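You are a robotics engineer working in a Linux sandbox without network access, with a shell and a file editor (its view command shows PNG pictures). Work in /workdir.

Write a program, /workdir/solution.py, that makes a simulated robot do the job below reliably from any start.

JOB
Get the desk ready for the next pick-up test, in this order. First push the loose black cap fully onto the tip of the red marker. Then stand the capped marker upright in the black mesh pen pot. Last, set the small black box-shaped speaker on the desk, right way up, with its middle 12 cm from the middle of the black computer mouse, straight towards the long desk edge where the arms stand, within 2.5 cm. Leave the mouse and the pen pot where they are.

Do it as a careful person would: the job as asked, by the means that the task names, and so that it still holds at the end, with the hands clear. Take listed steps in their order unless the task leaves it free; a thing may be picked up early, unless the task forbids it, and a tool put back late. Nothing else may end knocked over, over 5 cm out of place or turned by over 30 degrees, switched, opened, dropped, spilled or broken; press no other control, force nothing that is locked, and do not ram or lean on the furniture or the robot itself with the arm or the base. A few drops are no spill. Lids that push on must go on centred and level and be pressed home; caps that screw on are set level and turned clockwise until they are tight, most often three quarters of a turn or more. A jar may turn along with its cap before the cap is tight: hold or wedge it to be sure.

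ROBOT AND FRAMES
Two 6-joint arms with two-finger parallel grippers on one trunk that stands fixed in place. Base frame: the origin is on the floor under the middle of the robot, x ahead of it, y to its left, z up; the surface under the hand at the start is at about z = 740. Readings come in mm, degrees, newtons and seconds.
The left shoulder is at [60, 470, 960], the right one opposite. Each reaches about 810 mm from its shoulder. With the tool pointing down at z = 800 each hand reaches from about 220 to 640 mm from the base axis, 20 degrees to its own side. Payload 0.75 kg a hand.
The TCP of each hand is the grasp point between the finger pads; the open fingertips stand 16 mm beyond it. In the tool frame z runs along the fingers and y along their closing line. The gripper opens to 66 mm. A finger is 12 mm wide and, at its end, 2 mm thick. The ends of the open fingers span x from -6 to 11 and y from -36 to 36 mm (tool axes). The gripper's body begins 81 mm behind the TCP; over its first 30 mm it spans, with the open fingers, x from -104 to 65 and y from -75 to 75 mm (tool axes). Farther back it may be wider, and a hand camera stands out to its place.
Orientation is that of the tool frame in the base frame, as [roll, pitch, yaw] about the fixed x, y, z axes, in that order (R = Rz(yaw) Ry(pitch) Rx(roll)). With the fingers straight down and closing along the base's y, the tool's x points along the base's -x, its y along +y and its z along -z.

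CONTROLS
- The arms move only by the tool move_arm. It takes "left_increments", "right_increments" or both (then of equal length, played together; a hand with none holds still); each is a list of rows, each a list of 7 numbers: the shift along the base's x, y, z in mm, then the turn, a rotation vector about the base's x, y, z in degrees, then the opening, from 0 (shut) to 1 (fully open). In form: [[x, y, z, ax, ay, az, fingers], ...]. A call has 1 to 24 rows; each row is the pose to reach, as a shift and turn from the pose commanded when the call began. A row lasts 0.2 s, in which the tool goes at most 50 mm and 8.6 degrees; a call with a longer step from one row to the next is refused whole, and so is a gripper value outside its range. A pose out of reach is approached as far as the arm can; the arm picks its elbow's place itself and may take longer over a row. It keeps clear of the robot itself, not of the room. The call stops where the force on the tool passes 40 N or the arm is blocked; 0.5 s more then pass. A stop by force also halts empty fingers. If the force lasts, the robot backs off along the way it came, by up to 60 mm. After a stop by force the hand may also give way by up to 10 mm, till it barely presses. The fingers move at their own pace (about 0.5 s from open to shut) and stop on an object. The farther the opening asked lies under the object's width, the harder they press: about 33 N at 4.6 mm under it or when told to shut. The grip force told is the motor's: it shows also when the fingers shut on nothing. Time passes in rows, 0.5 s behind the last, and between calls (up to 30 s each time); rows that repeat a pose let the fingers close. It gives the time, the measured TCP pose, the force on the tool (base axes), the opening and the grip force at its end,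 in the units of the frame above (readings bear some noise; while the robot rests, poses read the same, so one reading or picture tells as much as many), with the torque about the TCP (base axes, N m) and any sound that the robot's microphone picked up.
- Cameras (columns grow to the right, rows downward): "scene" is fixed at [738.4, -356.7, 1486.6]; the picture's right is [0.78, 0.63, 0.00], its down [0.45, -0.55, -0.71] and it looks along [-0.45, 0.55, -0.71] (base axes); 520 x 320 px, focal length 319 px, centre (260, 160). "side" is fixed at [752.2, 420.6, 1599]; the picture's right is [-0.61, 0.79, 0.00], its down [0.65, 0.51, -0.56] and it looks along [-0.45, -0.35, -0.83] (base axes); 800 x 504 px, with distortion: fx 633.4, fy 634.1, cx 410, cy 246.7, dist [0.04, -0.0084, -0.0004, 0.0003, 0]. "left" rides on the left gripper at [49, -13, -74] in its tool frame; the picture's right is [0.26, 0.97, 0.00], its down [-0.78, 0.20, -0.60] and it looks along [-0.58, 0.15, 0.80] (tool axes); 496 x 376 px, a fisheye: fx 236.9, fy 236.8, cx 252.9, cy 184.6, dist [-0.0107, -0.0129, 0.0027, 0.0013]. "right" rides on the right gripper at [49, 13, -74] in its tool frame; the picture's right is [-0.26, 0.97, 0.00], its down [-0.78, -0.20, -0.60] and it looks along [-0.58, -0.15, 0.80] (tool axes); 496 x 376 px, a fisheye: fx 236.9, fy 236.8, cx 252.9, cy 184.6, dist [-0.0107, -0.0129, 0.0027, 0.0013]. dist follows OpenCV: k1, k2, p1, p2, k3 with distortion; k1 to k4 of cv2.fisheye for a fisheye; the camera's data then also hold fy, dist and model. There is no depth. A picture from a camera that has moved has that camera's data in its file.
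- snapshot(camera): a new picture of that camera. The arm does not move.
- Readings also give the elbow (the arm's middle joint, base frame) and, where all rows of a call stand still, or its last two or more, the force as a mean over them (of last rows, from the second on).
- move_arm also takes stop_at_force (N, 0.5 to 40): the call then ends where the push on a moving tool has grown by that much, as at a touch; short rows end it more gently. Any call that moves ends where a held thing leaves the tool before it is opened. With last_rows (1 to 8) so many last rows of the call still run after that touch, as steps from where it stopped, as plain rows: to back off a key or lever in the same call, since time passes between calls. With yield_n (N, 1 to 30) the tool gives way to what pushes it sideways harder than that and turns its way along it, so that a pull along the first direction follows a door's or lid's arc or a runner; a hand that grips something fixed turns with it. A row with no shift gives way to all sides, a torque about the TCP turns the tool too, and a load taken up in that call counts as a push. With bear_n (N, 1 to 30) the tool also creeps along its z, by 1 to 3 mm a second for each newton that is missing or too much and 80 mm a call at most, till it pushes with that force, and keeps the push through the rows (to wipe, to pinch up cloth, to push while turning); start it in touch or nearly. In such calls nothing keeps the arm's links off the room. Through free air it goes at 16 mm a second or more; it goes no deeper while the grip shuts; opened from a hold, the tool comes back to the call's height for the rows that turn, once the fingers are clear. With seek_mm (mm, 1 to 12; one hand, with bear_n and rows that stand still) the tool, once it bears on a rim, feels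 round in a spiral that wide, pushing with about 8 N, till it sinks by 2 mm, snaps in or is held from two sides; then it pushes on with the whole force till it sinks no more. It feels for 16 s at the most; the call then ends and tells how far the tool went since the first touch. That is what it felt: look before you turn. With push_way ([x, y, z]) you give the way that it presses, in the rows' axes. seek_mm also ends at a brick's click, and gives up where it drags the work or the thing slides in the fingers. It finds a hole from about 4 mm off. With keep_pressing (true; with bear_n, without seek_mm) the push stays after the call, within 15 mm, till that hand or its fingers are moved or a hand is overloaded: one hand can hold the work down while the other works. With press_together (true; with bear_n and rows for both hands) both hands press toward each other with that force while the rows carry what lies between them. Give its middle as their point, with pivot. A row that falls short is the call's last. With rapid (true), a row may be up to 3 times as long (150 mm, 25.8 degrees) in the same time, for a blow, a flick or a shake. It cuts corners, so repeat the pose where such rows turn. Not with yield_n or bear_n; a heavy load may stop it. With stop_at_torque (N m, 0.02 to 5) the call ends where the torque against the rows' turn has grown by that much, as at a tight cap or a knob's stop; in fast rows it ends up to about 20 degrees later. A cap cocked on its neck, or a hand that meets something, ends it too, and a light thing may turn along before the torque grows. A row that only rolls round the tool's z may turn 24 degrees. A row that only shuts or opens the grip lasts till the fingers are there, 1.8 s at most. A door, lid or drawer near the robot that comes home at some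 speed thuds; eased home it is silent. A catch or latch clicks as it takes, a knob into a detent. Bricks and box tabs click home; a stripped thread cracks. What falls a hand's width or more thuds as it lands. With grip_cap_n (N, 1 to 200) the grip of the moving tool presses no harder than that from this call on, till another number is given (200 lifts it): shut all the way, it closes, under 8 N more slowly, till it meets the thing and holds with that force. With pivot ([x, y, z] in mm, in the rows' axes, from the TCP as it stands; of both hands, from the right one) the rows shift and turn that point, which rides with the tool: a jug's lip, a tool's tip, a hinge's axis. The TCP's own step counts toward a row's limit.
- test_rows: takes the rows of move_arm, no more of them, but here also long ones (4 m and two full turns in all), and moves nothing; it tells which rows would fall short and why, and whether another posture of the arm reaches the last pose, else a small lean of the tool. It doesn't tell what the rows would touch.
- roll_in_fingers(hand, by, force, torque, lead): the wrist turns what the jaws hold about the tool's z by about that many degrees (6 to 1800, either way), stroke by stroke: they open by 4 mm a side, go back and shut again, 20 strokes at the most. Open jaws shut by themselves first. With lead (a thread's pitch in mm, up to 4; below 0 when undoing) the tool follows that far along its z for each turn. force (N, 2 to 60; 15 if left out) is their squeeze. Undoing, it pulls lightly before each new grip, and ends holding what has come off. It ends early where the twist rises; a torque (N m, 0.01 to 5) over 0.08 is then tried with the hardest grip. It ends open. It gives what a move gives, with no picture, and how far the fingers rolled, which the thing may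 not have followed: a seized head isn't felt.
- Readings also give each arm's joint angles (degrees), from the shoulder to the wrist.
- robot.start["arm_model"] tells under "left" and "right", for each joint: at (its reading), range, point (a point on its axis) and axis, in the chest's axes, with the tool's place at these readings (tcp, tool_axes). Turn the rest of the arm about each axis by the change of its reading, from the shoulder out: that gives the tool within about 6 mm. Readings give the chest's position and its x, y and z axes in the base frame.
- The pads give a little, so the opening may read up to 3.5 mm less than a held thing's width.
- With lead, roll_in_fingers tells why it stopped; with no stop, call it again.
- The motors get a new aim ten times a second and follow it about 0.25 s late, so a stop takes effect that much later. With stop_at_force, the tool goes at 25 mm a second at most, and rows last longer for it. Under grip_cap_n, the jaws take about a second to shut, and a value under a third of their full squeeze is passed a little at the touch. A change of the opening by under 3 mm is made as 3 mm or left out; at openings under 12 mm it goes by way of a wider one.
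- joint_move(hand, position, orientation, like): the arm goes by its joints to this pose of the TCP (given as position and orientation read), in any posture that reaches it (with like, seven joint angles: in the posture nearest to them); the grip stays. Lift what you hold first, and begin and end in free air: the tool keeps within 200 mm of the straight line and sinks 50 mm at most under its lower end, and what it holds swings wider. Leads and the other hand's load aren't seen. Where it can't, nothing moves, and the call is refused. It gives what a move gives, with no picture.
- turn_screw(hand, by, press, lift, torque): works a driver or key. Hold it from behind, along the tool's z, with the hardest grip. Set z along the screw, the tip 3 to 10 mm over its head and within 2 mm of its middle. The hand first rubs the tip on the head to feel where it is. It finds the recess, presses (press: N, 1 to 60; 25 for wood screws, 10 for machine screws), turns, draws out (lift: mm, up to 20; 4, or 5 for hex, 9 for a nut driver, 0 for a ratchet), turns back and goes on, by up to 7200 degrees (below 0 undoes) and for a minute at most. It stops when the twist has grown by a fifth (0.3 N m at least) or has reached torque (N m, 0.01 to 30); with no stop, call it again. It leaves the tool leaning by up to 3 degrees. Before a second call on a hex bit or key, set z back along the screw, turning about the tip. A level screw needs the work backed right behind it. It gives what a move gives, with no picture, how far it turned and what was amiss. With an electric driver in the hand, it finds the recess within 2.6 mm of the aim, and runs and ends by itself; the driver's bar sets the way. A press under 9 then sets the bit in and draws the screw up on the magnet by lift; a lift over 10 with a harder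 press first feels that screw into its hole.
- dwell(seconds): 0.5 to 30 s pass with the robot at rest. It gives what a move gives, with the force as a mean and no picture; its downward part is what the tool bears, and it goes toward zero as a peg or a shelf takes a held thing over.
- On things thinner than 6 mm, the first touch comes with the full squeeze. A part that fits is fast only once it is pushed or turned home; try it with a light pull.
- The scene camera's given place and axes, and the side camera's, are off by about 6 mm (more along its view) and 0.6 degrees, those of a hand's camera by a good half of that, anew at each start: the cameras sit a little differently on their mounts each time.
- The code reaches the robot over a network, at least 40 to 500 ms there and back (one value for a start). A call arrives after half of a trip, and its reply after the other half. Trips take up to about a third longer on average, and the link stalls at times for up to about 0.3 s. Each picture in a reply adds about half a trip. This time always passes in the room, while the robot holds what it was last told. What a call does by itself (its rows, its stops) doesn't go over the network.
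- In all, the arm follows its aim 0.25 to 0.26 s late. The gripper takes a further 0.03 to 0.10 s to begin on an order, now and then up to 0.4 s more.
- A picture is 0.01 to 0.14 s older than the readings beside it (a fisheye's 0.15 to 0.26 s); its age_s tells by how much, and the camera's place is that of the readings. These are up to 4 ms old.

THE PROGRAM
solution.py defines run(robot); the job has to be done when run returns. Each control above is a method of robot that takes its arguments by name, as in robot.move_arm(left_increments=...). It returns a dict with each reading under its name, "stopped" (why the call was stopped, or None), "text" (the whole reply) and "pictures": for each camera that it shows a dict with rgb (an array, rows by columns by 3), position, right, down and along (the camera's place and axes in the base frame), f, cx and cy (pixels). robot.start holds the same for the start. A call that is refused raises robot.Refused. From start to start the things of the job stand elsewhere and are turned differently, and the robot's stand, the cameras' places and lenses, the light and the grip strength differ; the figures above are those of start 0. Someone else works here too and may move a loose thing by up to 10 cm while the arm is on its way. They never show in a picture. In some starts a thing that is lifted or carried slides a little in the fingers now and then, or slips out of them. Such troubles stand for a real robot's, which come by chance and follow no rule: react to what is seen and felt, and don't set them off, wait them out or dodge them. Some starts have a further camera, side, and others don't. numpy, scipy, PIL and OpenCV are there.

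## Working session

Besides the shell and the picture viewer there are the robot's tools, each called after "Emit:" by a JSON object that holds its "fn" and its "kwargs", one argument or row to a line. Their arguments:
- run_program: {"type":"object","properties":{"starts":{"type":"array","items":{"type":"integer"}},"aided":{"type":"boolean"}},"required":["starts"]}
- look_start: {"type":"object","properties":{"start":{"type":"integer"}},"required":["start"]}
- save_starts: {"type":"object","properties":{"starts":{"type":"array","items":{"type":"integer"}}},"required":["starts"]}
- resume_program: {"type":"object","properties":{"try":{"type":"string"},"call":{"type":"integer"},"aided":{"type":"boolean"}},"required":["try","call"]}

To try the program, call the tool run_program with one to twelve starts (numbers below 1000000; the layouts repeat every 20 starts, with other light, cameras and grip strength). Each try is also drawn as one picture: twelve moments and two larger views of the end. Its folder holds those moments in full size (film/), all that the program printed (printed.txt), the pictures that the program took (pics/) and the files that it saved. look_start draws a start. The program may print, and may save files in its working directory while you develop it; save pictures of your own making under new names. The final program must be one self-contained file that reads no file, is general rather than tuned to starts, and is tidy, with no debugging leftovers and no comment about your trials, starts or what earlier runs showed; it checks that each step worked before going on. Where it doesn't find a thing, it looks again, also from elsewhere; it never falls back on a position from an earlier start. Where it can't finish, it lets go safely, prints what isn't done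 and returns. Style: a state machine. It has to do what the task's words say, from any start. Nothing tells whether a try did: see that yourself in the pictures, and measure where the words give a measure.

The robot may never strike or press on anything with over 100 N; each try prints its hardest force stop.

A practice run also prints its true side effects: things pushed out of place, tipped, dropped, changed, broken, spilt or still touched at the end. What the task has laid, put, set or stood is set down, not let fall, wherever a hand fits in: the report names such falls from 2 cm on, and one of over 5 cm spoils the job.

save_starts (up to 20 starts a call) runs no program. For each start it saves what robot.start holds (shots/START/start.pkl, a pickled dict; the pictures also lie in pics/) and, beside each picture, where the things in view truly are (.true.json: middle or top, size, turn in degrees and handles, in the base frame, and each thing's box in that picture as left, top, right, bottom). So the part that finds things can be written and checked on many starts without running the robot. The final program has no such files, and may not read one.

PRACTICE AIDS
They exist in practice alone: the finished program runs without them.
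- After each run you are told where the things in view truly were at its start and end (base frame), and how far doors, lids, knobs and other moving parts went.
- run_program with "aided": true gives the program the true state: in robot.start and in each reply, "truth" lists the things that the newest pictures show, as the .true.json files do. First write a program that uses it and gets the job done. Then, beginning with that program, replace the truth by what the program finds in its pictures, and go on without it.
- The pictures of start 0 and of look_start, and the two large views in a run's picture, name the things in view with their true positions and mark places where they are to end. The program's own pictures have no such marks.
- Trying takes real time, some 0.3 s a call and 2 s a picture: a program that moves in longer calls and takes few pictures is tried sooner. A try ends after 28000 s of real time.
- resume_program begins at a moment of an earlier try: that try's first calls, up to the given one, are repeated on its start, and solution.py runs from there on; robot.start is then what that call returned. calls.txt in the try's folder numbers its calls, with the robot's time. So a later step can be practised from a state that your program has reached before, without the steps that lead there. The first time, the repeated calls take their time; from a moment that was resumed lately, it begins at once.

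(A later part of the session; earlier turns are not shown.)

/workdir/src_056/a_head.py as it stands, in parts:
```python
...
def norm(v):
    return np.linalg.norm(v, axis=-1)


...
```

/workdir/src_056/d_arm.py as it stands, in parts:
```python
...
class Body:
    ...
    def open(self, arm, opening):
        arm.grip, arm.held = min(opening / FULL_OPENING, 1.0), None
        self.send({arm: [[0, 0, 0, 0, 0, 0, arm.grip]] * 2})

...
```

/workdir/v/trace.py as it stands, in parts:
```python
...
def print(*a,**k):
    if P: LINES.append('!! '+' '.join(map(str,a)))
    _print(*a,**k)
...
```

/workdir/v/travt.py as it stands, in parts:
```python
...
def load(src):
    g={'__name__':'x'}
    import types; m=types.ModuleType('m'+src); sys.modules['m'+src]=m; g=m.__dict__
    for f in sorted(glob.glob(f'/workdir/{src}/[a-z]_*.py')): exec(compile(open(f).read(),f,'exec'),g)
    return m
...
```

```bash
cd /workdir; wc runs/056_start274/trace.txt; cut -c1-220 runs/056_start274/trace.txt | head -150
```

```text
 146 1708 8827 runs/056_start274/trace.txt
[0 0s]    seen mou [ 475. -200.] h1 s0.66 e[-1.  2.] | pot [297.  90.] h0 s1.02 e[-0.  2.] | spe [489. 101.] h69 s0.80 e[-1.  0.] | mar [413. -49.] h-0 s0.94 e[-0.  1.]
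[0 0s] == survey
[4 8s]    seen mou 0.61 e2 | pot 0.98 e2 | spe 0.85 e1 | mar 0.76 e1
[8 17s]    seen mou 0.74 e2 | pot 0.60 e1 | spe 1.13 e2 | mar 0.36 e1 | cap 0.89 e0
[8 17s] == take marker left 1.9 (28,) []
[12 25s]    seen pot 0.60 e2 | spe 0.63 e6 | mar 0.37 e4 | cap 0.39 e6
[17 38s]    seen mou 0.78 e4 | mar 1.12 e4 | cap 0.58 e6
[17 38s]    close mar [419. -52.] h1 s0.94 e[ 6. -2.] z-0 skew [ 0.2 -4.1 -0.3]
[21 46s]    seen mou 0.86 e8 | mar 0.53 e7
!! fetch_parts: moved meanwhile: marker
[21 46s] == recover
[21 46s] == survey
[26 58s]    seen pot 0.69 e5 | spe 0.70 e6 | mar 0.37 e5 | cap 0.64 e4
[30 66s]    seen mou 0.71 e2 | pot 0.68 e4 | spe 1.15 e4 | mar 0.38 e3 | cap 0.98 e2
[30 66s] == take marker left 9.6 (0, 15, -15, 30, -30, -42) ['left']
[34 74s]    seen pot 0.69 e5 | spe 0.68 e6 | mar 0.36 e5 | cap 0.65 e3
[39 85s]    seen mou 0.76 e2 | mar 1.07 e2
[39 85s]    close mar [401.  24.] h362 s0.94 e[ 8. -3.] z-4 skew [-0.  -4.6 -0.9]
[43 92s]    seen mou 0.53 e1 | mar 1.07 e1
[43 92s]    close mar [397.  25.] h363 s0.99 e[ 4. -2.] z-5 skew [-0.5 -3.8 -0.8]
[52 109s]    touch 5.6 [-7.3, 8.4, 9.8]
[54 113s]    shut left 10.7 25.2
[55 114s] == pass_on
[58 114s]    seen 
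[63 126s]    seen spe 0.78 e2
[64 126s]    in_fingers [(0.43, array([ -7.3,  -0. ,  -2.4, -15.1,   1.8])), (0.62, array([-11.5,   0.3,  -7.1, -25.8,   0.4]))]
[78 165s]    touch 2.3 [16.5, -7.4, 7.5]
[82 176s] == survey
[85 176s]    seen spe 0.80 e3 | mar 1.10 e3
[91 192s]    seen pot 0.70 e4 | spe 0.66 e8 | mar 0.69 e8
[95 198s]    facing FALLEN_CAP 221 true -90.0 0
[95 198s]    seen mou 0.71 e2 | pot 0.68 e2 | spe 1.04 e3 | mar 0.68 e3 | cap 0.48 e14
[99 208s]    facing FALLEN_CAP 221 true -90.0 0
[99 208s]    seen mou 0.72 e2 | pot 0.68 e2 | spe 1.14 e3 | mar 0.81 e2 | cap 0.49 e13
[103 217s]    seen mou 0.59 e5 | pot 0.67 e4 | spe 0.74 e4 | mar 0.82 e5
[107 226s]    facing FALLEN_CAP 493 true -90.0 0
[107 226s]    seen mou 1.28 e4 | pot 0.70 e4 | spe 0.70 e4 | mar 0.36 e5 | cap 0.48 e20
[111 236s]    seen mou 1.33 e3 | pot 0.70 e4 | spe 0.71 e4 | mar 0.37 e5 | cap 0.61 e3
[111 236s] == take marker left 1.3 (21,) []
[115 245s]    seen mou 0.84 e2 | pot 0.71 e2 | spe 0.73 e3 | mar 0.37 e4 | cap 0.45 e2
[119 254s]    seen spe 0.79 e5 | mar 1.11 e4 | cap 0.56 e14
[119 254s]    close mar [505. 212.] h0 s0.97 e[ 6. -3.] z0 skew [ 0.1 -3.7 -1.1]
[124 262s]    seen spe 0.68 e10 | mar 1.09 e3
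[124 262s]    close mar [500. 213.] h0 s0.99 e[ 1. -2.] z-2 skew [-0.2 -2.2 -1.2]
[134 278s]    touch 4.9 [-14.4, 10.4, 15.6]
[136 281s]    shut left 10.7 25.1
[137 282s] == take cap right 0.7 (-35,) []
[140 282s]    seen pot 0.28 e6 | spe 0.70 e1
[144 290s]    seen 
[148 298s]    seen mou 0.75 e16 | cap 0.61 e15
[148 298s]    close cap [489. -71.] h0 s0.89 e[-11.  -1.] z-5 skew [-3.2 -1.3  0.4]
[152 303s]    seen mou 0.77 e11
[152 303s]    close cap [490. -71.] h0 s0.91 e[-10.  -1.] z-4 skew [-3.3 -0.2  0.6]
[155 311s]    shut right 12.2 25.2
[156 312s] == cap_marker
[157 312s]    in_fingers [(0.75, array([-1.6,  0.6, -0. ,  2.1,  0.2])), (0.78, array([-0.6,  0.7,  0.9,  5.9,  0.1]))]
[158 312s]    in_fingers [(0.73, array([ 1.1, -0.2, -0.3, -2.7, -0.7])), (0.74, array([ 1. , -0.6, -3.9, -7. , -0.2]))]
[161 312s]    seen mou 0.71 e14
[166 326s]    seen pot 0.44 e16
[171 339s]    seen pot 0.70 e8
[181 349s]    look 0.72 0.67 0.52 0.29 off [ 16.1   1.4 -12.8] t1.1 true d 14 dp [-9.7 -1.6 -8.8] sk [-1.5 -0.2 -0.6 -0.7 -0.6  3.1]
[185 352s]    look 0.72 0.66 0.57 0.00 off [18.1  0.2 -0.7] t0.2 true d 15 dp [-9.7 -1.9 -8.8] sk [-1.8 -0.3 -0.6 -0.5 -0.7  3.3]
[189 355s]    look 0.72 0.65 0.75 0.29 off [ 9.5  0.7 -0.4] t0.1 true d 7 dp [-9.  -1.4 -9.2] sk [-1.6 -0.4 -0.5 -0.5 -0.6  3.5]
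[194 359s]    look 0.69 0.67 0.73 0.35 off [ 2.5  0.7 -1.4] t0.5 true d 0 dp [-9.  -1.3 -9.5] sk [-1.6 -0.5 -0.6 -0.4 -0.5  3.6]
[199 363s]    look 0.61 0.67 0.77 0.47 off [-8.6  0.3 -0.8] t1.1 true d -11 dp [-8.9 -0.7 -9.1] sk [-1.7 -0.6 -0.6 -0.5 -0.5  3.8]
[200 367s]    stroke -19 [-19.2   0.5  -0.1] [6.6, 5.2, 0.9]
[201 368s]    stroke -27 [-26.2   0.1  -0.3] [-0.3, -1.0, -0.6]
[202 370s]    squeeze 5 [-35.6  -0.6  -0.1] [5.0, 22.0]
[203 371s]    heard snap
[203 371s]    squeeze 12 [-36.8  -0.9  -0.2] [11.0, 24.0]
[204 373s]    squeeze 8 [-36.9  -0.9  -0.5] [6.0, 7.0]
[205 375s]    squeeze 0 [-36.7  -1.   -0.6] [2.0, 5.0]
[208 376s]    look 0.30 0.55 0.76 0.69 off [-35.7   0.2  -0.2] t1.7 true d -38 dp [-7.3 -0.9 -9.2] sk [-1.7 -0.7 -0.5 -0.5 -0.4  3.9]
[211 379s]    in_fingers [(0.87, array([-0.7, -0.1, -2.4,  1.6,  0.3])), (0.87, array([-1.3, -0.2, -3.9,  2.3,  0.2]))]
[211 379s] == stand_marker
[214 379s]    seen pot 0.62 e4 | spe 0.70 e3
[219 391s]    seen pot 0.77 e4
[222 404s]    in_fingers [(0.81, array([-0.9,  0. , -2.1,  1.4,  0.3])), (0.81, array([-1.5,  0.1, -3.9,  2.3,  0.3]))]
[225 404s]    seen mou 0.82 e4 | pot 0.43 e5
[225 404s]    close pot [273.  89.] h0 s0.48 e[-24.   1.] z-5 skew [-1.9 -0.9 -0.1]
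[232 413s]    seen mou 0.76 e12 | pot 0.38 e18
[232 413s]    close pot [282.  86.] h0 s0.45 e[-15.  -2.] z-5 skew [-2.6  0.9 -0.9]
[238 423s]    touch 5.8 [-1.0, -5.5, 9.2]
[241 427s] == survey
[244 427s]    seen mou 0.52 e6 | pot 0.87 e9
[248 434s]    seen pot 1.07 e7 | spe 0.67 e9
[252 443s]    seen mou 0.70 e3 | pot 0.66 e2 | spe 1.12 e2 | mar 0.36 e61
[252 443s]    red_in True
[252 443s] == take speaker right 7.5 (-43,) []
[256 449s]    seen mou 0.70 e7 | pot 0.58 e9 | spe 0.67 e4
[260 457s]    seen spe 0.81 e8
[260 457s]    close spe [497.  95.] h63 s0.83 e[ 7. -6.] z2 skew [-3.9  3.5  1.7]
[264 461s]    seen spe 0.57 e14
[264 461s]    close spe [499.  98.] h63 s0.82 e[ 9. -3.] z3 skew [-5.1  3.6  1.8]
[272 478s]    touch 8.9 [-10.7, -10.8, 12.3]
[274 482s]    shut right 35.9 24.6
[275 485s]    STOPPED stopped in row 13 (right hand): the held thing left the tool; the commanded pose is now the measured one
!! fetch_speaker: the speaker has slipped out of the right hand
[275 485s] == recover
[275 485s] == survey
[278 485s]    seen 
[282 490s]    seen pot 0.31 e11
[287 501s]    seen mou 0.57 e4 | pot 0.65 e3 | spe 1.13 e4 | mar 0.35 e60
[287 501s]    red_in True
[287 501s] == take speaker left 12.4 (-10, 5, -24, 20, -35, -43) ['right']
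[291 509s]    seen pot 0.64 e0 | spe 0.72 e4
[295 518s]    seen mou 0.80 e2 | pot 0.32 e2 | spe 0.84 e2
[295 518s]    close spe [520.  90.] h75 s0.86 e[ 3. -5.] z-1 skew [-0.8 -2.  -0.9]
[299 524s]    seen mou 0.86 e2 | pot 0.33 e2 | spe 0.95 e2
[299 524s]    close spe [519.  90.] h75 s0.89 e[ 2. -5.] z-1 skew [-1.1 -1.8 -0.9]
[308 543s]    touch 2.4 [-7.7, 5.3, 7.5]
[310 546s]    shut left 32.8 24.8
[311 548s] == pass_on
[314 548s]    seen mou 0.85 e5 | pot 0.31 e8
[320 562s]    seen mou 0.90 e8 | pot 0.32 e10
[321 562s]    in_fingers [(0.65, array([ 1. ,  1.3, -5.6, -1.7,  0.4])), (0.72, array([ 0.2,  1.3, -7.6,  3.7,  1.3]))]
[328 575s]    touch 7.0 [-2.1, 6.0, 10.8]
[337 585s]    in_fingers [(0.5, array([10.9,  7.7, -1.3, -2.9, -3.4])), (0.56, array([ -0.4,   4.8, -12.1,  -4.2,  -2.9]))]
[341 589s]    in_fingers [(0.23, array([ 9. , -0.5, -0.2, -0.5, -3.7])), (0.64, array([  0.4,   1.4, -35.2,  -1.5,  -3.8]))]
[343 594s] == survey
[346 594s]    seen mou 0.86 e3 | pot 0.48 e3 | spe 1.32 e4
[351 607s]    seen pot 0.70 e5 | spe 0.81 e5
[355 612s]    seen mou 0.61 e6 | pot 0.69 e5 | spe 0.78 e6 | mar 0.36 e63
[355 612s]    red_in True
[355 612s] == take speaker right 0.4 (-10,) []
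[359 621s]    seen mou 0.61 e7 | pot 0.59 e8 | spe 0.81 e8
[363 627s]    seen pot 0.57 e9 | spe 1.05 e9
[363 627s]    close spe [286. -81.] h133 s0.83 e[-5.  8.] z1 skew [-4.1  0.6  1.7]
[367 631s]    seen pot 0.57 e2 | spe 0.61 e9
[367 631s]    close spe [286. -82.] h133 s0.86 e[-5.  7.] z3 skew [-3.1  1.9  1.9]
[373 641s]    touch 1.4 [-3.1, -6.5, 17.7]
[375 644s]    shut right 31.7 25.7
[376 645s] == place_speaker
[379 645s]    seen pot 0.57 e2
[384 655s]    seen pot 0.60 e2
[385 655s]    in_fingers [(0.92, array([-3. , -0.3, -1.5, -0.6, -0.1])), (0.91, array([-2.9, -0.3, -1.6, -0.8, -0.1]))]
[392 664s]    touch 0.4 [-8.6, -9.8, 14.3]
[396 668s]    in_fingers [(0.44, array([-13.9,  -2.3,  -1.2,   1.4,  -0.6])), (0.83, array([ -0.2,  -1.4, -15.9,   3.1,  -0.4]))]
[398 670s]    in_fingers [(0.36, array([-9.2, -3.4, -0.2,  0.7, -0.9])), (0.85, array([ -1.4,  -1.2, -32.8,   3.2,  -0.5]))]
[400 674s] == survey
[403 674s]    seen mou 0.85 e6 | pot 0.58 e6 | spe 0.93 e6
[407 679s]    seen mou 0.86 e5 | pot 0.65 e5 | spe 0.93 e5
[411 686s]    seen mou 0.67 e4 | pot 0.65 e4 | spe 0.87 e4 | mar 0.35 e63
[411 686s]    red_in True
!! The desk is ready.
!! 412 calls, picks ['marker', 'marker', 'cap', 'speaker', 'speaker', 'speaker'] pecks 1
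```

View /workdir/runs/056_start274/film.png

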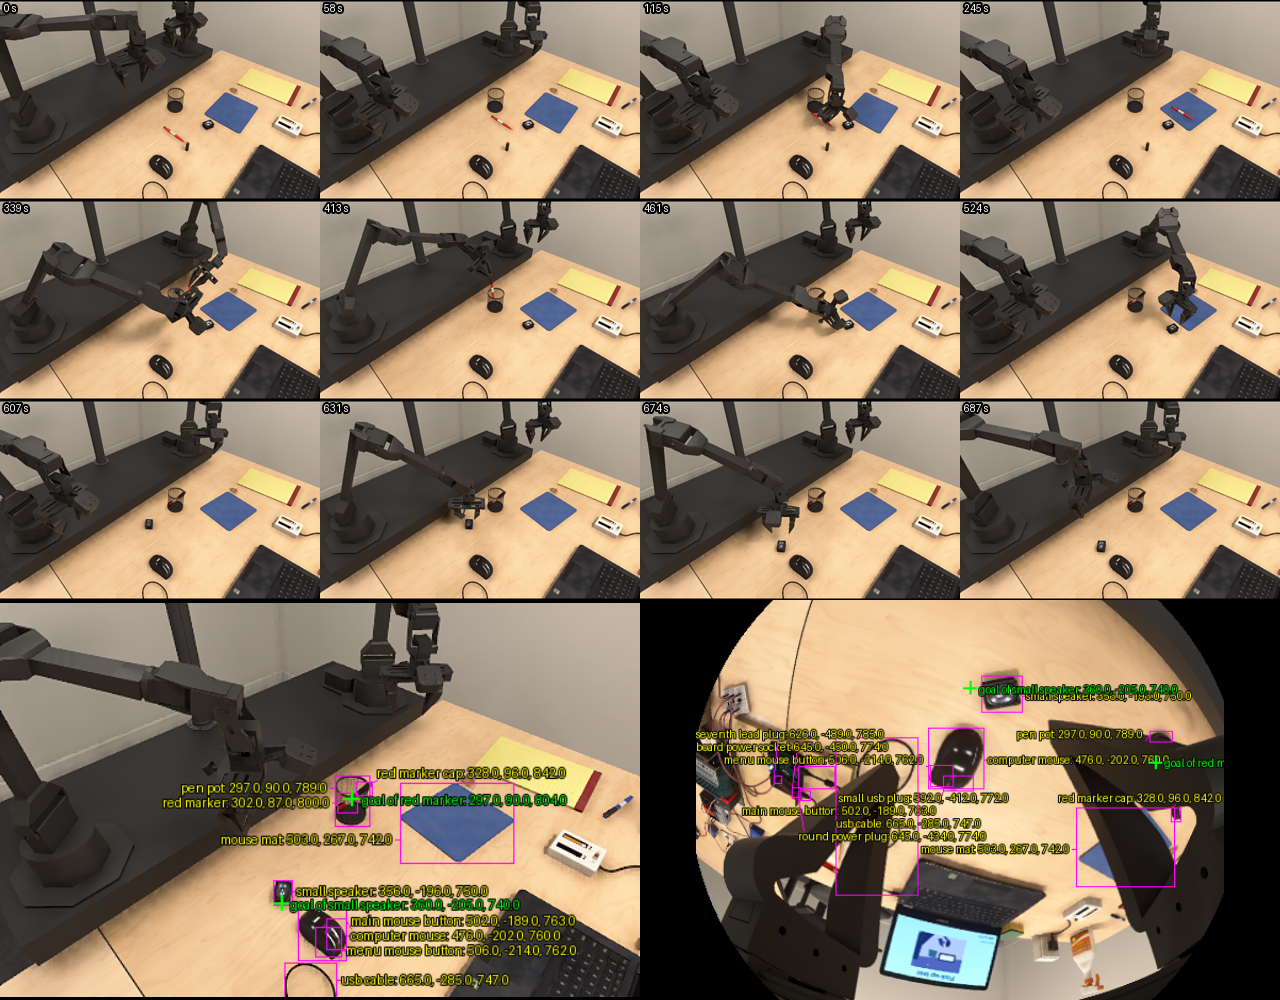

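```bash
cd /workdir; cat src/h_job.py
```

```text
# ---------------------------------------------------------------- the job

SPEAKER_OFFSET = np.array([-120.0, 0])      # from the mouse, towards the desk's edge at the robot
LOOKOUTS = [(480, 110), (600, 40), (400, 20), (560, 220)]
FARTHEST_MOVE = 140     # of a thing that someone else shifts
MOST_TROUBLES, MOST_PICKS = 14, 24


@dataclass
class Route:
    """How a thing gets into a hand: `arm` takes it, and sets it down for the `takers` if there are any."""
    cost: float
    name: str
    arm: Arm
    grips: Grips
    takers: list = None


class Job:
    """The state machine: each state is a method that gives the next one, or None at the end."""

    def __init__(self, robot):
        self.robot = robot
        self.mishaps = Trouble, robot.Refused, ValueError, cv2.error
        self.body = Body(robot)
        self.arms = self.body.arms
        self.eyes = Eyes(self.body)
        self.random = np.random.default_rng(0)
        self.things, self.picks = {}, []
        self.lost = set()       # the names of things that have been moved, it is not yet known where to
        self.misses = []        # the arms and grips with which a pick has failed
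        self.troubles = Counter()   # by the state in which they came
        self.looked = 0         # the number of moves made when the desk was last seen
        self.join = None        # while the cap is being put on
        self.relay = None       # an arm that is to set its load down, and the arms that are to take it
        self.deliveries = 0     # how often the speaker has been set down before the mouse
        self.capped = self.stood = self.placed = False

    def run(self):
        state = self.begin
        while state:
            try:
                state = state()
            except self.mishaps as trouble:
                print(f'{state.__name__}: {trouble}')
                self.troubles[state.__name__] += 1
                hopeful = sum(self.troubles.values()) < MOST_TROUBLES and len(self.picks) < MOST_PICKS
                state = self.recover if hopeful else self.give_up
        steps = {'capping the marker': self.capped, 'standing the marker in the pot': self.stood,
                 'setting the speaker down before the mouse': self.placed}
        undone = [step for step, done in steps.items() if not done]
        print('Not done: ' + '; '.join(undone) if undone else 'The desk is ready.')

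    # ---- states

    def begin(self):
        pictures = self.robot.start['pictures']
        for arm in self.arms:
            self.eyes.calibrate(arm, pictures[arm.name])
        self.things = self.eyes.survey(self.on_desk(), pictures)
        return self.survey if self.needed() - set(self.things) else self.choose

    def survey(self):
        """Look at the whole desk, from other places too if need be, and judge what is done."""
        found, doubtful = {}, {}
        for lookout in LOOKOUTS:
            for arm in sorted(self.arms, key=lambda a: not a.held):
                self.withdraw(arm, lookout if lookout[1] > 100 or arm.side > 0 else (lookout[0], 250))
            before = {name: thing.xy for name, thing in self.things.items()}
            for name, thing in self.eyes.survey(self.on_desk()).items():
                if thing.score > 0.55 or norm(thing.xy - before.get(name, np.inf)) < FARTHEST_MOVE:
                    found[name] = self.note(best_first([thing, found.get(name, thing)])[0])
                else:
                    doubtful[name] = best_first([thing, doubtful.get(name, thing)])[0]
            self.looked = self.body.moves
            if self.capped and not self.holder('marker') and 'pot' in found:
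                lying = 'marker' in found and found['marker'].score > 0.7
                self.stood = self.eyes.red_in(found['pot']) and (self.stood or not lying)
            if self.stood:
                self.things.pop('marker', None)
            unsure = any(thing.shape in (FALLEN_CAP, ON_SIDE, ON_END) and thing.score < 0.9 for thing in found.values())
            if self.needed() <= set(found) and not unsure:
                break
        hidden = set(self.things) - self.lost if any(arm.held for arm in self.arms) else set()  # by a waiting hand
        for name in sorted(self.needed() - set(found) - hidden):
            if name not in doubtful:
                raise Trouble(f'the {name} is not in sight')
            self.note(doubtful[name])
        self.placed = self.stood and self.speaker_in_place()
        return self.choose

    def choose(self):
        if self.relay:
            return self.pass_on
        if not self.capped:
            return self.cap_marker if self.holder('marker') and self.holder('cap') else self.fetch_parts
        if not self.stood:
            return self.stand_marker if self.holder('marker') else self.fetch_marker
        if not self.placed:
            if self.holder('speaker'):
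                return self.place_speaker
            return self.fetch_speaker if self.things['speaker'].shape is SPEAKER else self.turn_speaker
        return None

    def fetch_parts(self):
        """Take the next step towards having the marker in one hand and the cap in the other."""
        plans = []
        for holder, capper in (self.arms, self.arms[::-1]):
            if self.holder('marker') in (None, holder) and self.holder('cap') in (None, capper):
                plans.append([self.route(name, [arm], sequel) for name, arm, sequel in (
                    ('marker', holder, lambda arm, held: 0),
                    ('cap', capper, lambda arm, held: self.standing(arm, with_cap_on(held)).cost)) if not arm.held])
        routes = min(plans, key=lambda plan: sum(route.cost for route in plan))
        return self.take(min(routes, key=lambda route: not route.takers))

    def fetch_marker(self):
        return self.take(self.route('marker', self.arms, lambda arm, held: self.standing(arm, held).cost))

    def fetch_speaker(self):
        return self.take(self.route('speaker', self.arms, lambda arm, held: self.delivery(arm, held).cost))

    def turn_speaker(self):
        """Give a speaker that has fallen over a quarter turn towards upright."""
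        route = self.route('speaker', self.arms, lambda arm, held: self.relaying(arm, tipped_up(held), self.arms).cost)
        self.take(route)
        if not route.takers:
            route.arm.held = tipped_up(route.arm.held)
            self.relay = route.arm, self.arms
        return self.choose

    def pass_on(self):
        """Set a thing on bare desk, where it can be taken with a better grip."""
        arm, takers = self.relay
        self.put_aside(arm, takers)
        self.relay = None
        return self.survey

    def cap_marker(self):
        body, holder, capper = self.body, self.holder('marker'), self.holder('cap')
        for arm, patience in ((capper, 3), (holder, 4)):
            self.eyes.check_hold(arm)
            hopeless = self.troubles['cap_marker'] >= patience * self.picks.count(arm.held.shape.name)
            if hopeless or not arm.held.fit_for_capping():
                self.relay = arm, [arm]
                return self.choose
        holding, _, capping, waiting = plan_meeting(holder, capper, self.others(), self.eyes, self.random)
        if not np.isfinite(holding.cost):
            raise Trouble('the hands cannot meet')
        self.travel(capper, waiting.position, waiting.axes)
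        self.travel(holder, holding.position, holding.axes)
        self.glance()
        body.settle(holder, holding.position, holding.axes, within=4)
        self.join = Join(body, self.eyes, holder, capper)
        body.reach(capper, capping.position, capping.axes, within=4)
        self.join.slide_on(self.random)
        self.join.press()
        capper.held = with_cap_on(Held(CAP, *self.join.in_fingers(1, self.join.values)))
        self.capped, self.join = True, None
        body.open(holder, 40)
        body.glide(holder, holder.position - 55 * holder.axes[:, 2], holder.axes)
        self.eyes.check_hold(capper)
        return self.choose

    def stand_marker(self):
        body, arm = self.body, self.holder('marker')
        self.withdraw(body.other(arm))
        pose = self.standing(arm, arm.held)
        if not np.isfinite(pose.cost):
            self.relay = arm, [body.other(arm)]
            return self.choose
        outward, failures = unit(pose.axes[:, 2] * [1, 1, 0]), self.troubles['stand_marker']
        behind = 125 * Z - 120 * outward + 40 * (-1) ** failures * np.cross(Z, outward)
        nod = max(np.degrees(np.arccos(-pose.axes[2, 2])) - 35, 0)     # brings the pot into the hand camera's view
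        self.travel(arm, pose.position + behind, pose.axes @ about(Y, nod))
        self.eyes.check_hold(arm)
        pot = self.look_closely(arm, 'pot', 9, needed=failures < 3)
        pose = self.feasible(self.standing(arm, arm.held, pose.axes), 'pot')
        foot = pose.position + pose.axes @ (arm.held.origin - MARKER_LENGTH * arm.held.axes[:, 0])
        for height in (118, 50):
            body.reach(arm, pose.position + np.append(pot.xy - foot[:2], height), arm.as_read(pose.axes), within=3)
        self.look_closely(arm, 'pot', 6, needed=False)
        pose = self.feasible(self.standing(arm, arm.held, pose.axes), 'pot')
        body.reach(arm, pose.position + 14 * Z, arm.as_read(pose.axes), within=3)
        self.let_go(arm, pose, 40)
        self.stood = True
        return self.survey

    def place_speaker(self):
        arm = self.holder('speaker')
        pose = self.delivery(arm, arm.held)
        if not np.isfinite(pose.cost):
            self.relay = arm, [self.body.other(arm)]
            return self.choose
        self.deliveries += 1
        self.set_down(arm, pose)
        return self.survey

    def recover(self):
        """Get the hands into free air."""
        for arm in self.arms:
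            self.rise(arm)
        return self.survey

    def give_up(self):
        """Set down what the hands hold, as low as can be, and take them away."""
        for arm in self.arms:
            for step in (self.rise, self.put_aside, self.withdraw):
                try:
                    step(arm)
                except self.mishaps as trouble:
                    print(f'give_up: {trouble}')

    # ---- what is where

    def holder(self, name):
        return next((arm for arm in self.arms if arm.held and arm.held.shape.name == name), None)

    def on_desk(self):
        """The shapes that may be on the desk now."""
        parts = [CAPPED] if self.capped else [MARKER, CAP] + [FALLEN_CAP] * bool(self.troubles or 'cap' in self.picks)
        speaker = [SPEAKER] + [ON_SIDE, ON_END] * ('speaker' in self.picks)
        return [shape for shape in [MOUSE, POT] + speaker + parts if not self.holder(shape.name)]

    def needed(self):
        return {shape.name for shape in self.on_desk()} - ({'marker'} if self.stood else set())

    def note(self, thing):
        """Take over a sighting; a thing that is still where it was keeps the way that it faces."""
        known = self.things.get(thing.shape.name)
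        if known and known.near(thing, 30, 30):
            thing.heading = known.heading + wrap(thing.heading - known.heading, thing.shape.period or 360)
        self.things[thing.shape.name] = thing
        self.lost.discard(thing.shape.name)
        return thing

    def speaker_in_place(self):
        speaker, goal = self.things.get('speaker'), self.things['mouse'].xy + SPEAKER_OFFSET
        allowed = min(10 + 2 * self.deliveries, 20)
        return bool(speaker) and speaker.shape is SPEAKER and norm(speaker.xy - goal) < allowed

    def others(self, *names):
        """The things on the desk, but for the named ones; a lost one fills all the room where it may be."""
        things = dict(self.things)
        if self.stood:
            things['pot'] = replace(things['pot'], shape=FULL_POT)
        for name in self.lost:
            things[name] = replace(things[name], shape=things[name].shape.widened(100))
        return [thing for name, thing in things.items() if name not in names]

    def glance(self):
        """Make sure that nobody has moved a thing while the hands were on their way."""
        if self.looked == self.body.moves:
            return
        self.looked = self.body.moves
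        found, moved = self.eyes.survey([thing.shape for thing in self.things.values()]), []
        for name, known in list(self.things.items()):
            distance = norm(found[name].xy - known.xy) if name in found else np.inf
            turned = distance <= 28 and found[name].score > 1 and not known.near(found[name], 30, 60)
            if 28 < distance < FARTHEST_MOVE or (turned and name == 'marker'):
                moved.append(name)
                self.note(found[name])
            elif distance > 28 and name in {'pot', 'mouse'} - self.lost and self.eyes.gone(known):
                moved.append(name)
                self.lost.add(name)
        if moved:
            raise Trouble('moved meanwhile: ' + ', '.join(moved))

    def look_closely(self, arm, name, within, needed=True):
        """See where a thing is from a hand; the others are taken to be as far from where they were seen."""
        self.glance()
        thing = self.eyes.close_look(arm, self.things[name], within)
        if thing is None and needed:
            raise Trouble(f'the {name} is not where it was')
        thing = thing or self.things[name]
        shift = np.append(np.clip(thing.xy - self.things[name].xy, -15, 15), 0)
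        self.things = {key: replace(other, base=other.base + shift) for key, other in self.things.items()}
        self.things[name] = thing
        return thing

    # ---- plans

    @staticmethod
    def feasible(pose, goal):
        if not np.isfinite(pose.cost):
            raise Trouble(f'the hand cannot get at the {goal}')
        return pose

    def standing(self, arm, held, like=None):
        return plan_standing(arm, held, self.things['pot'], self.others('pot', 'marker', 'cap'), like)

    def delivery(self, arm, held):
        return plan_delivery(arm, held, self.things['mouse'].xy + SPEAKER_OFFSET, self.others('speaker'))

    def relaying(self, arm, held, takers):
        return plan_relay(arm, held, takers, self.others(held.shape.name), self.eyes)

    def route(self, name, arms, sequel):
        """The cheapest way to get a thing into one of some hands, counting the cost of what follows."""
        thing, others = self.things[name], self.others(name)
        routes, sequels = [], {}
        for arm in arms:
            for grips in grip_sets(thing.shape):
                pose = plan_grasp(arm, thing, grips, others)
                following = sequel(arm, pose.held)
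                sequels[arm] = min(following, sequels.get(arm, np.inf))
                routes.append(Route(pose.cost + following, name, arm, grips))
        least = min(sequels.values())
        for arm in self.arms:
            cost = plan_grasp(arm, thing, any_grips(thing.shape), others).cost + 6 * bool(arm.held)
            routes.append(Route(cost + least + 7 + 4 * self.picks.count(name), name, arm, any_grips(thing.shape),
                                [taker for taker in arms if sequels[taker] < least + 2]))
        return min(routes, key=lambda route: route.cost + 4 * self.misses.count((route.arm, route.grips)))

    # ---- moves

    def travel(self, arm, position, axes):
        self.glance()
        self.body.travel(arm, position, axes, self.others(), self.eyes.room_at)

    def take(self, route):
        arm = self.feasible(route, route.name).arm
        if len(self.picks) >= MOST_PICKS:
            raise Trouble('too many attempts')
        self.put_aside(arm)
        self.withdraw(self.body.other(arm))
        self.misses.append((arm, route.grips))
        self.pick(arm, route.name, route.grips)
        self.misses.pop()
        self.relay = route.takers and (arm, route.takers)
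        return self.choose

    def pick(self, arm, name, grips):
        """Close in on a thing, looking at it twice on the way, and lift it."""
        body = self.body
        pose = self.feasible(plan_grasp(arm, self.things[name], grips, self.others(name)), name)
        arm.grip = grips.opening / FULL_OPENING
        self.travel(arm, pose.back(100), arm.as_read(pose.axes))
        for within, distance in zip((9, 6), (55, 22) if name == 'speaker' else (38, 12)):
            thing = self.look_closely(arm, name, within)
            pose = self.feasible(plan_grasp(arm, thing, grips, self.others(name), pose.axes), name)
            body.reach(arm, pose.back(distance), arm.as_read(pose.axes), within=1 + distance / 12)
        axes = arm.as_read(pose.axes)
        if grips.clear > 8:
            body.reach(arm, pose.position, axes, step=8)
        else:
            body.reach(arm, pose.position + (11 if name == 'speaker' else 6) * Z, axes, step=8)
            if name != 'speaker':
                body.open(arm, 19)
            height = body.touch_down(arm, pose.position - grips.clear * Z, axes)
            if height > pose.position[2] + 11:
                raise Trouble(f'a finger has landed on the {name}')
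            position = np.append(pose.position[:2], height + grips.clear + 1)
            body.glide(arm, position, axes)
            if arm.position[2] > position[2] + 4:       # a joint has stuck and then jerked
                body.glide(arm, position, axes, free=False)
        body.shut(arm)
        self.picks.append(name)
        width = thing.shape.size[int(abs(pose.held.axes[1, 1]) > 0.5)]
        if not width - (3.7 if name == 'cap' else 5) < arm.opening < width + 2.5:
            body.open(arm, grips.opening)
            raise Trouble(f'the fingers have not closed properly on the {name}')
        arm.held = pose.held
        del self.things[name]
        body.glide(arm, arm.position + 25 * Z, arm.axes, step=12)

    def put_aside(self, arm, takers=None):
        """Set what a hand holds on bare desk."""
        if arm.held:
            self.withdraw(self.body.other(arm))
            pose = self.relaying(arm, arm.held, takers or [arm])
            if not np.isfinite(pose.cost):
                pose = self.relaying(arm, arm.held.as_taken or arm.held, self.arms)
            self.set_down(arm, self.feasible(pose, 'bare desk'))

    def set_down(self, arm, pose):
        """Carry a thing to where it would lie in a pose of the tool, however it sits in the fingers by then."""
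        shape = pose.held.shape
        axes, origin = pose.axes @ pose.held.axes, pose.position + pose.axes @ pose.held.origin
        self.travel(arm, pose.position + 30 * Z, arm.as_read(pose.axes))
        self.glance()
        self.eyes.check_hold(arm)
        pose = self.feasible(plan_levelling(arm, axes, origin, self.others()), 'desk')
        self.body.reach(arm, pose.position + 16 * Z, arm.as_read(pose.axes), within=2, step=12)
        self.let_go(arm, pose, GRIPS[shape].opening)
        rest = axes @ shape.axes.T
        heading = np.degrees(np.arctan2(rest[1, 0], rest[0, 0]))
        self.things[shape.name] = Thing(shape, origin - rest @ shape.origin, heading)

    def let_go(self, arm, pose, opening):
        """Lower a held thing till it is borne, open the fingers and draw the hand back."""
        body, axes = self.body, arm.as_read(pose.axes)
        position = np.append(pose.position[:2], body.touch_down(arm, pose.position, axes))
        body.glide(arm, position, axes, free=False)
        if pose.held.shape.name == 'speaker':
            self.work_loose(arm, position, axes)
        body.open(arm, opening)
        body.glide(arm, arm.position - 55 * arm.axes[:, 2] + 5 * Z, arm.axes, step=15)

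    def work_loose(self, arm, position, axes):
        """Part the fingers a little, and rock the speaker on the desk for as long as its frame hangs on one."""
        body, held, across = self.body, arm.held, axes[:, 1]
        foot, along = position + axes @ held.origin, np.cross(across, Z)
        rocks = turn([22 * across, -12 * along, 20 * Z, -22 * across, 12 * along, -20 * Z, 12 * across, -12 * across])
        positions, tools = foot + apply(rocks, position - foot), rocks @ axes
        body.open(arm, arm.opening + 13)
        joints = arm.solve(positions, tools)
        free = np.isfinite(arm.strain(joints)) & (gap_to_room(arm.spheres(joints), self.others()) > -2)
        for rocked, tool in [*zip(positions[free], tools[free]), (position, axes)] * 3:
            for rise in (16, 33):
                body.reach(arm, position + rise * Z, axes, within=3, step=8)
                if not self.eyes.left_behind(arm, held, arm.position[2] - position[2]):
                    break
            else:
                return
            for stage in ((position - 3 * Z, axes), (rocked - 10 * Z, tool), (position, axes)):
                body.glide(arm, *stage, step=8, free=False)
        body.shut(arm)
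        arm.held, self.relay = held, (arm, self.arms)
        raise Trouble('the speaker does not come off the finger here')

    def rise(self, arm):
        """Lift a hand till it and its load are clear of the other's, of the desk and of the things on it."""
        join, self.join = self.join, None
        if join:
            join.draw_apart()
        centres, radii = arm.spheres()
        for lift in range(0, 150, 10):
            spheres = centres + lift * Z, radii
            if min(gap_to_room(spheres, self.others()), (spheres[0][:, 2] - radii).min() - DESK) > 20:
                break
        if lift:
            self.body.glide(arm, arm.position + lift * Z, arm.axes, step=15)

    def withdraw(self, arm, lookout=(480, 330)):
        """Take a hand out of the other's way: up to a lookout, or with its load low over bare desk."""
        pose = plan_waiting(arm, lookout[0] - 190, self.others(), self.eyes) if arm.held else Pose()
        position, axes = (pose.position + 25 * Z, pose.axes) if np.isfinite(pose.cost) else arm.lookout(*lookout)
        if norm(position - arm.position) > 30:
            arm.grip = 0 if arm.held else 1
            self.travel(arm, position, axes)


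def run(robot):
    Job(robot).run()
```

```bash
cd /workdir; cat v/tr.py; cat v/trace.py; ls runs/055_start238; tail -5 runs/055_start238/printed.txt; cat v/ends.py
```

```text
# tr.py RUN NAME: changes of a thing's true place per call
import sys,glob,pickle,numpy as np
log=pickle.load(open(glob.glob(f'runs/{sys.argv[1]}*')[0]+'/log.pkl','rb'))
a,b=(int(sys.argv[3]),int(sys.argv[4])) if len(sys.argv)>3 else (0,10**6)
for name in sys.argv[2].split(','):
    last=None;li=0
    for i,(n,k,r) in enumerate(log):
        for t in r.get('truth') or []:
            if t['name']==name and a<=i<=b:
                c=np.array(t['centre'])
                if last is None or np.linalg.norm(c-last)>2: print(name,f'{li}->{i}',n,c,t['yaw']); last=c
                li=i


# ================= dev harness
import pickle, time, traceback
np.set_printoptions(precision=1, suppress=True, linewidth=200)
TN={'marker':'red marker','cap':'red marker cap','mouse':'computer mouse','speaker':'small speaker','pot':'pen pot'}
def pack(r):
    r=dict(r)
    if r.get('pictures'): r['pictures']={k:{**p,'rgb':None} for k,p in r['pictures'].items()}
    r.pop('text',0)
    return r
class Proxy:
    def __init__(s,r): s.r=r; s.start={**r.start,'pictures':{k:p for k,p in r.start['pictures'].items() if not(NOSIDE and k=='side')}}; s.Refused=r.Refused; s.log=[('start',{},pack(s.start))]; s.T={}; s.last=r.start; s.note(r.start)
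    def note(s,r):
        for t in r.get('truth') or []: s.T[t['name']]=t
    def call(s,n,k):
        r=getattr(s.r,n)(**k); s.log.append((n,k,pack(r))); s.note(r)
        if n!='snapshot':
            s.last=r
            if r.get('heard'): say('   heard',r['heard'])
            if r.get('stopped'): say('   STOPPED',r['stopped'])
        return r
    def move_arm(s,**k): return s.call('move_arm',k)
    def snapshot(s,**k): return s.call('snapshot',k)
P=None
LINES=[]
def say(*a):
    line=f'[{len(P.log)-1} {P.last["t"]:.0f}s] '+' '.join(map(str,a)); LINES.append(line)
    if VERBOSE and not QUIET: _print(line)
_print=print; VERBOSE=False
def print(*a,**k):
    if P: LINES.append('!! '+' '.join(map(str,a)))
    _print(*a,**k)
def vs(th):
    t=P.T.get(TN[th.shape.name]); s=f'{th.shape.name[:3]} {th.base[:2].round()} h{th.heading:.0f} s{th.score:.2f}'
    return s+(f' e{(th.xy-t["centre"][:2]).round()}' if t else '')
def hook(cls,name,after=None,before=None):
    f=getattr(cls,name)
    def g(self,*a,**k):
        if before: before(self,*a,**k)
        r=f(self,*a,**k)
        if after: after(self,r,*a,**k)
        return r
    g.__name__=name; setattr(cls,name,g)
def rel():
    m,c=P.T.get('red marker'),P.T.get('red marker cap')
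    return f'true d {norm(np.array(m["centre"])-c["centre"])-88:.0f}' if m and c else ''
for n in 'survey turn_speaker pass_on cap_marker stand_marker place_speaker recover give_up'.split(): hook(Job,n,before=lambda s,n=n:say('==',n))
hook(Job,'take',before=lambda s,r:say('== take',r.name,r.arm.name,f'{r.cost:.1f}',r.grips.pitches,[t.name for t in r.takers or []]))
def vs2(th):
    t=P.T.get(TN[th.shape.name]); return f'{th.shape.name[:3]} {th.score:.2f} e{norm(th.xy-t["centre"][:2]):.0f}' if t else vs(th)
hook(Eyes,'survey',lambda s,r,*a:say('   seen',' | '.join((vs if len(P.log)<2 else vs2)(t) for t in r.values())))
hook(Eyes,'close_look',lambda s,r,*a,**k:say('   close',vs(r)+f' z{r.base[2]-DESK:.0f} skew {r.skew}' if r else None))
hook(Eyes,'in_fingers',lambda s,r,a,h,g:say('   in_fingers',[(round(float(x),2),v) for x,v in r]))
def sname(s): return [k for k,v in globals().items() if v is s and k.isupper()][0]
def _facing(s,r,t):
    T=P.T.get(TN[t.shape.name],{})
    if r.shape is not SPEAKER or T.get('tilt'): say('   facing',sname(r.shape),round(r.heading),'true',T.get('yaw'),T.get('tilt'))
hook(Eyes,'facing',_facing)
hook(Eyes,'red_in',lambda s,r,*a:say('   red_in',r))
hook(Body,'touch_down',lambda s,r,a,p,x:say(f'   touch {r-p[2]:.1f}',P.last[a.name+'_wrist_force']))
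hook(Body,'shut',lambda s,r,a,*f:say('   shut',a.name,a.opening,P.last[a.name+'_grip_force']))
hook(Join,'look',lambda s,r,*a,**k:say('   look',' '.join(f'{x:.2f}' for x in r),'off',s.offset(),f't{norm(s.tilt()):.1f}',rel(),'dp',s.values[10:13],'sk',s.values[13:]))
hook(Join,'squeeze',lambda s,r,j,f:say('   squeeze',f,np.array(s.offset()),[round(float(norm(np.array(P.last[a.name+'_wrist_force']))),0) for a in s.hands]))
hook(Join,'stroke',lambda s,r,g,*a:say('   stroke',g[-1],s.offset(),P.last[s.hands[1].name+'_wrist_force']))
import glob
class End(BaseException): pass
class Replay:
    replay=1
    class Refused(Exception): pass
    def __init__(s,name,upto=10**9):
        d=glob.glob(f'/workdir/runs/{name}*')[0]; s.files={c:sorted(glob.glob(f'{d}/pics/*_{c}.png'),key=lambda f:int(f.split('/')[-1].split('_')[0])) for c in('left','right','scene','side')}
        s.log=pickle.load(open(d+'/log.pkl','rb')); s.start=s.unpack(s.log[0][2]); s.i=0; s.upto=upto; s.rgb={}
    def unpack(s,r):
        r=dict(r)
        if r.get('pictures'): r['pictures']={k:{**p,'rgb':cv2.imread(s.files[k].pop(0))[...,::-1].copy()} for k,p in r['pictures'].items()}
        return r
    def next(s,n):
        s.i+=1
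        if s.i>=len(s.log) or s.i>s.upto: raise End
        if s.log[s.i][0]!=n: print('DIVERGED at',s.i); raise End
        r=s.unpack(s.log[s.i][2])
        for k,p in (r.get('pictures') or {}).items(): s.rgb[k]=p['rgb']
        return r
    def move_arm(s,**k): return s.next('move_arm')
    def snapshot(s,**k): return s.next('snapshot')
class Resumed:
    def __init__(s,robot,name,n): s.robot=robot; s.old=Replay(name); s.n=n; s.start=s.old.start; s.Refused=robot.Refused
    def call(s,n,k):
        global QUIET
        QUIET=s.old.i<s.n-1
        return s.old.next(n) if s.old.i<s.n else getattr(s.robot,n)(**k)
    def move_arm(s,**k): return s.call('move_arm',k)
    def snapshot(s,**k): return s.call('snapshot',k)
NOSIDE=True
RESUME=None; QUIET=False
def run(robot):
    global P,JOB
    if RESUME:
        key=lambda r:np.r_[r['left_position'],r['right_position']]
        robot=Resumed(robot,*(RESUME if isinstance(RESUME,tuple) else min(RESUME,key=lambda e:norm(key(Replay(e[0]).log[e[1]][2])-key(robot.start)))))
    P=Proxy(robot)
    try:
        JOB=Job(P); JOB.run(); print(len(P.log),'calls, picks',JOB.picks,'pecks',sum('stroke -19' in l for l in LINES))
    except Exception: print(traceback.format_exc()[-420:] if "done" not in traceback.format_exc()[-9:] else "done")
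    finally:
        if type(robot).__name__!='Replay': pickle.dump(P.log,open('log.pkl','wb')); open('trace.txt','w').write('\n'.join(LINES)+'\n')
calls.txt
film
film.png
pics
printed.txt
solution.py
pass_on: the marker has slipped out of the right hand
fetch_parts: moved meanwhile: marker
The desk is ready.
import glob,json,sys,re
for f in sorted(glob.glob('/workdir/src/[a-c]_*.py')): exec(compile(open(f).read(),f,'exec'))
END={220:(437,-43),221:(384,-88),222:(349,-111),223:(515,-138),224:(552,41),225:(512,-97),226:(518,-54),227:(336,-120),228:(375,-156),229:(491,-140),230:(305,-179),231:(301,-182),
232:(488,-86),233:(542,-50),234:(355,-203),235:(437,-146),236:(555,-41),237:(502,-199),238:(338,-120),239:(444,-105),241:(386,-78),253:(542,-53),257:(498,-204),244:(554,43)}
tiles=[]
for s,xy in END.items():
    d=glob.glob(f'/workdir/runs/05[45]_start{s}')[0]; row=[]
    for cam in ('side','right','scene'):
        fs=sorted(glob.glob(f'{d}/pics/*_{cam}.png'),key=lambda f:int(f.split('/')[-1].split('_')[0]))
        if not fs or len(row)==2: continue
        p=json.load(open(fs[-1][:-4]+'.json')); im=cv2.imread(fs[-1]); p['rgb']=im[...,::-1]
        v=View(p,*camera_pose(p)); c=np.array([*xy,750.]); px=v.project(c); r=int(v.focal[0]*62/norm(c-v.eye))
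        t=cv2.getRectSubPix(im,(2*r,2*r),tuple(map(float,px))); t=cv2.resize(t,(130,130),interpolation=cv2.INTER_CUBIC)
        t=np.uint8(255*(t/255.)**0.7); cv2.putText(t,f'{s} {cam}',(2,12),0,0.42,(0,0,255),1); row.append(t)
    tiles.append(np.hstack(row))
cv2.imwrite('/workdir/v/a.png',np.vstack([np.hstack(tiles[i:i+4]) for i in range(0,24,4)]))
```

```bash
cd /workdir; cat > v/lean.py <<'E'
import glob,pickle,sys,numpy as np
for d in sorted(sum((glob.glob(f'runs/{r}_*') for r in sys.argv[1:]),[])):
    try: log=pickle.load(open(d+'/log.pkl','rb'))
    except Exception: continue
    T={}
    for n,k,r in log:
        for t in r.get('truth') or []: T[t['name']]=t
    if not T: continue
    m,c,p=[np.array(T[k]['centre']) for k in('red marker','red marker cap','pen pot')]
    a=c-m; u=a/np.linalg.norm(a)
    print(d[5:], 'lean %.0f'%np.degrees(np.arccos(u[2])), 'tilt',T['red marker'].get('tilt'),'mid',(m-p).round(), 'foot',(m-u*58-p).round(), 'way %.0f'%np.degrees(np.arctan2(u[1],u[0])))
E
python3 v/lean.py 049 050 051 052 053 056; python3 - <<'E'
import pickle
log=pickle.load(open('/workdir/runs/056_start274/log.pkl','rb'))
for t in log[0][2]['truth']:
    if t['name'] in('red marker','red marker cap','pen pot','mouse mat'): print(t)
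E
```

```text
049_start100 lean 12 tilt 12 mid [ -5. -22.  18.] foot [ -2. -10. -39.] way -107
049_start107 lean 12 tilt 11 mid [19. 14. 18.] foot [ 10.   7. -39.] way 37
049_start108 lean 12 tilt 12 mid [ -5. -22.  18.] foot [ -3. -10. -39.] way -101
049_start110 lean 0 tilt 0 mid [ -6. -12.  18.] foot [ -6. -12. -40.] way 0
049_start111 lean 11 tilt 11 mid [22.  8. 18.] foot [ 12.   5. -39.] way 18
049_start112 lean 14 tilt 14 mid [19. 10. 18.] foot [  6.   4. -38.] way 24
049_start113 lean 0 tilt 0 mid [ -3. -13.  18.] foot [ -3. -13. -40.] way 0
049_start114 lean 12 tilt 11 mid [23.  4. 18.] foot [ 11.   3. -39.] way 6
049_start116 lean 11 tilt 10 mid [ -8. -22.  18.] foot [ -6. -12. -39.] way -103
049_start117 lean 11 tilt 12 mid [23.  4. 18.] foot [ 13.  -1. -39.] way 24
049_start118 lean 10 tilt 9 mid [-15. -19.  18.] foot [ -8. -12. -39.] way -135
049_start97 lean 12 tilt 12 mid [-11. -20.  18.] foot [ -5. -10. -39.] way -119
051_start121 lean 11 tilt 10 mid [ 16. -18.  18.] foot [  9. -10. -39.] way -49
052_start132 lean 15 tilt 15 mid [19.  9. 17.] foot [  5.   3. -39.] way 23
052_start133 lean 0 tilt 0 mid [ -2. -11.  18.] foot [ -2. -11. -40.] way 0
052_start134 lean 12 tilt 13 mid [-23.  -4.  18.] foot [-11.   1. -39.] way -158
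052_start135 lean 15 tilt 15 mid [-12. -18.  17.] foot [ -4.  -5. -39.] way -122
052_start137 lean 10 tilt 11 mid [-12. -20.  18.] foot [ -7. -11. -39.] way -117
052_start139 lean 9 tilt 9 mid [ -5. -24.  18.] foot [ -4. -15. -39.] way -97
052_start140 lean 0 tilt 0 mid [  0. -12.  18.] foot [  0. -12. -40.] way 0
052_start141 lean 11 tilt 11 mid [-20. -12.  18.] foot [-11.  -6. -39.] way -148
052_start153 lean 0 tilt 0 mid [ -4. -13.  18.] foot [ -4. -13. -40.] way 0
052_start157 lean 12 tilt 13 mid [22.  5. 18.] foot [ 10.   0. -39.] way 22
052_start161 lean 85 tilt 90 mid [ -86. -287.  -43.] foot [-122. -332.  -48.] way 52
052_start181 lean 11 tilt 11 mid [-19. -13.  18.] foot [-11.  -6. -39.] way -139
053_start135 lean 11 tilt 12 mid [22.  8. 18.] foot [ 12.   3. -39.] way 24
053_start153 lean 10 tilt 10 mid [ -3. -24.  18.] foot [ -2. -14. -39.] way -96
053_start161 lean 9 tilt 9 mid [-23. -10.  18.] foot [-15.  -7. -39.] way -157
053_start201 lean 11 tilt 11 mid [ -9. -21.  18.] foot [ -4. -11. -39.] way -114
053_start202 lean 0 tilt 0 mid [12.  1. 18.] foot [ 12.   1. -40.] way 0
053_start203 lean 10 tilt 11 mid [-10. -22.  18.] foot [ -5. -13. -39.] way -117
053_start204 lean 12 tilt 12 mid [-11. -20.  18.] foot [ -4. -11. -39.] way -127
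053_start205 lean 10 tilt 11 mid [24.  3. 18.] foot [ 14.   2. -39.] way 6
053_start206 lean 0 tilt 0 mid [ 9.  7. 18.] foot [  9.   7. -40.] way 0
053_start213 lean 0 tilt 0 mid [ -3. -14.  18.] foot [ -3. -14. -40.] way 0
053_start217 lean 10 tilt 10 mid [-11. -21.  18.] foot [ -8. -12. -39.] way -111
053_start97 lean 0 tilt 0 mid [ -6. -12.  18.] foot [ -6. -12. -40.] way 0
056_start260 lean 12 tilt 11 mid [ -3. -23.  18.] foot [ -2. -11. -39.] way -96
056_start261 lean 11 tilt 11 mid [-18. -14.  18.] foot [-10.  -6. -39.] way -135
056_start263 lean 8 tilt 9 mid [23.  9. 18.] foot [ 15.   7. -39.] way 16
056_start264 lean 0 tilt 0 mid [14.  3. 18.] foot [ 14.   3. -40.] way 0
056_start266 lean 12 tilt 13 mid [-14. -18.  18.] foot [ -7.  -8. -39.] way -124
056_start268 lean 12 tilt 12 mid [21. 11. 18.] foot [ 12.   4. -39.] way 37
056_start269 lean 10 tilt 10 mid [ 7. 23. 18.] foot [  6.  13. -39.] way 84
056_start271 lean 11 tilt 10 mid [22.  8. 18.] foot [ 12.   5. -39.] way 18
056_start273 lean 3 tilt 4 mid [ -3. -18.  18.] foot [ -3. -15. -40.] way -90
056_start274 lean 33 tilt 33 mid [ 5. -3. 11.] foot [-25. -13. -38.] way 19
056_start277 lean 13 tilt 13 mid [-14. -18.  18.] foot [ -7.  -6. -38.] way -121
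056_start278 lean 9 tilt 10 mid [  1. -25.  18.] foot [  2. -16. -39.] way -97
{'name': 'red marker', 'centre': [413.0, -50.0, 746.0], 'size': [12.0, 12.0, 126.0], 'yaw': -90.0, 'tilt': 90, 'foot_top_z': [740.0, 752.0]}
{'name': 'pen pot', 'centre': [297.0, 88.0, 789.0], 'size': [80.0, 80.0, 98.0], 'yaw': -51.0, 'tilt': 0, 'foot_top_z': [740.0, 838.0]}
{'name': 'red marker cap', 'centre': [500.0, -70.0, 765.0], 'size': [13.0, 13.0, 50.0], 'yaw': -90.0, 'tilt': 0, 'foot_top_z': [740.0, 789.0]}
{'name': 'mouse mat', 'centre': [520.0, 270.0, 742.0], 'size': [230.0, 190.0, 3.0], 'yaw': -87.0, 'tilt': 0, 'foot_top_z': [740.0, 743.0]}
```

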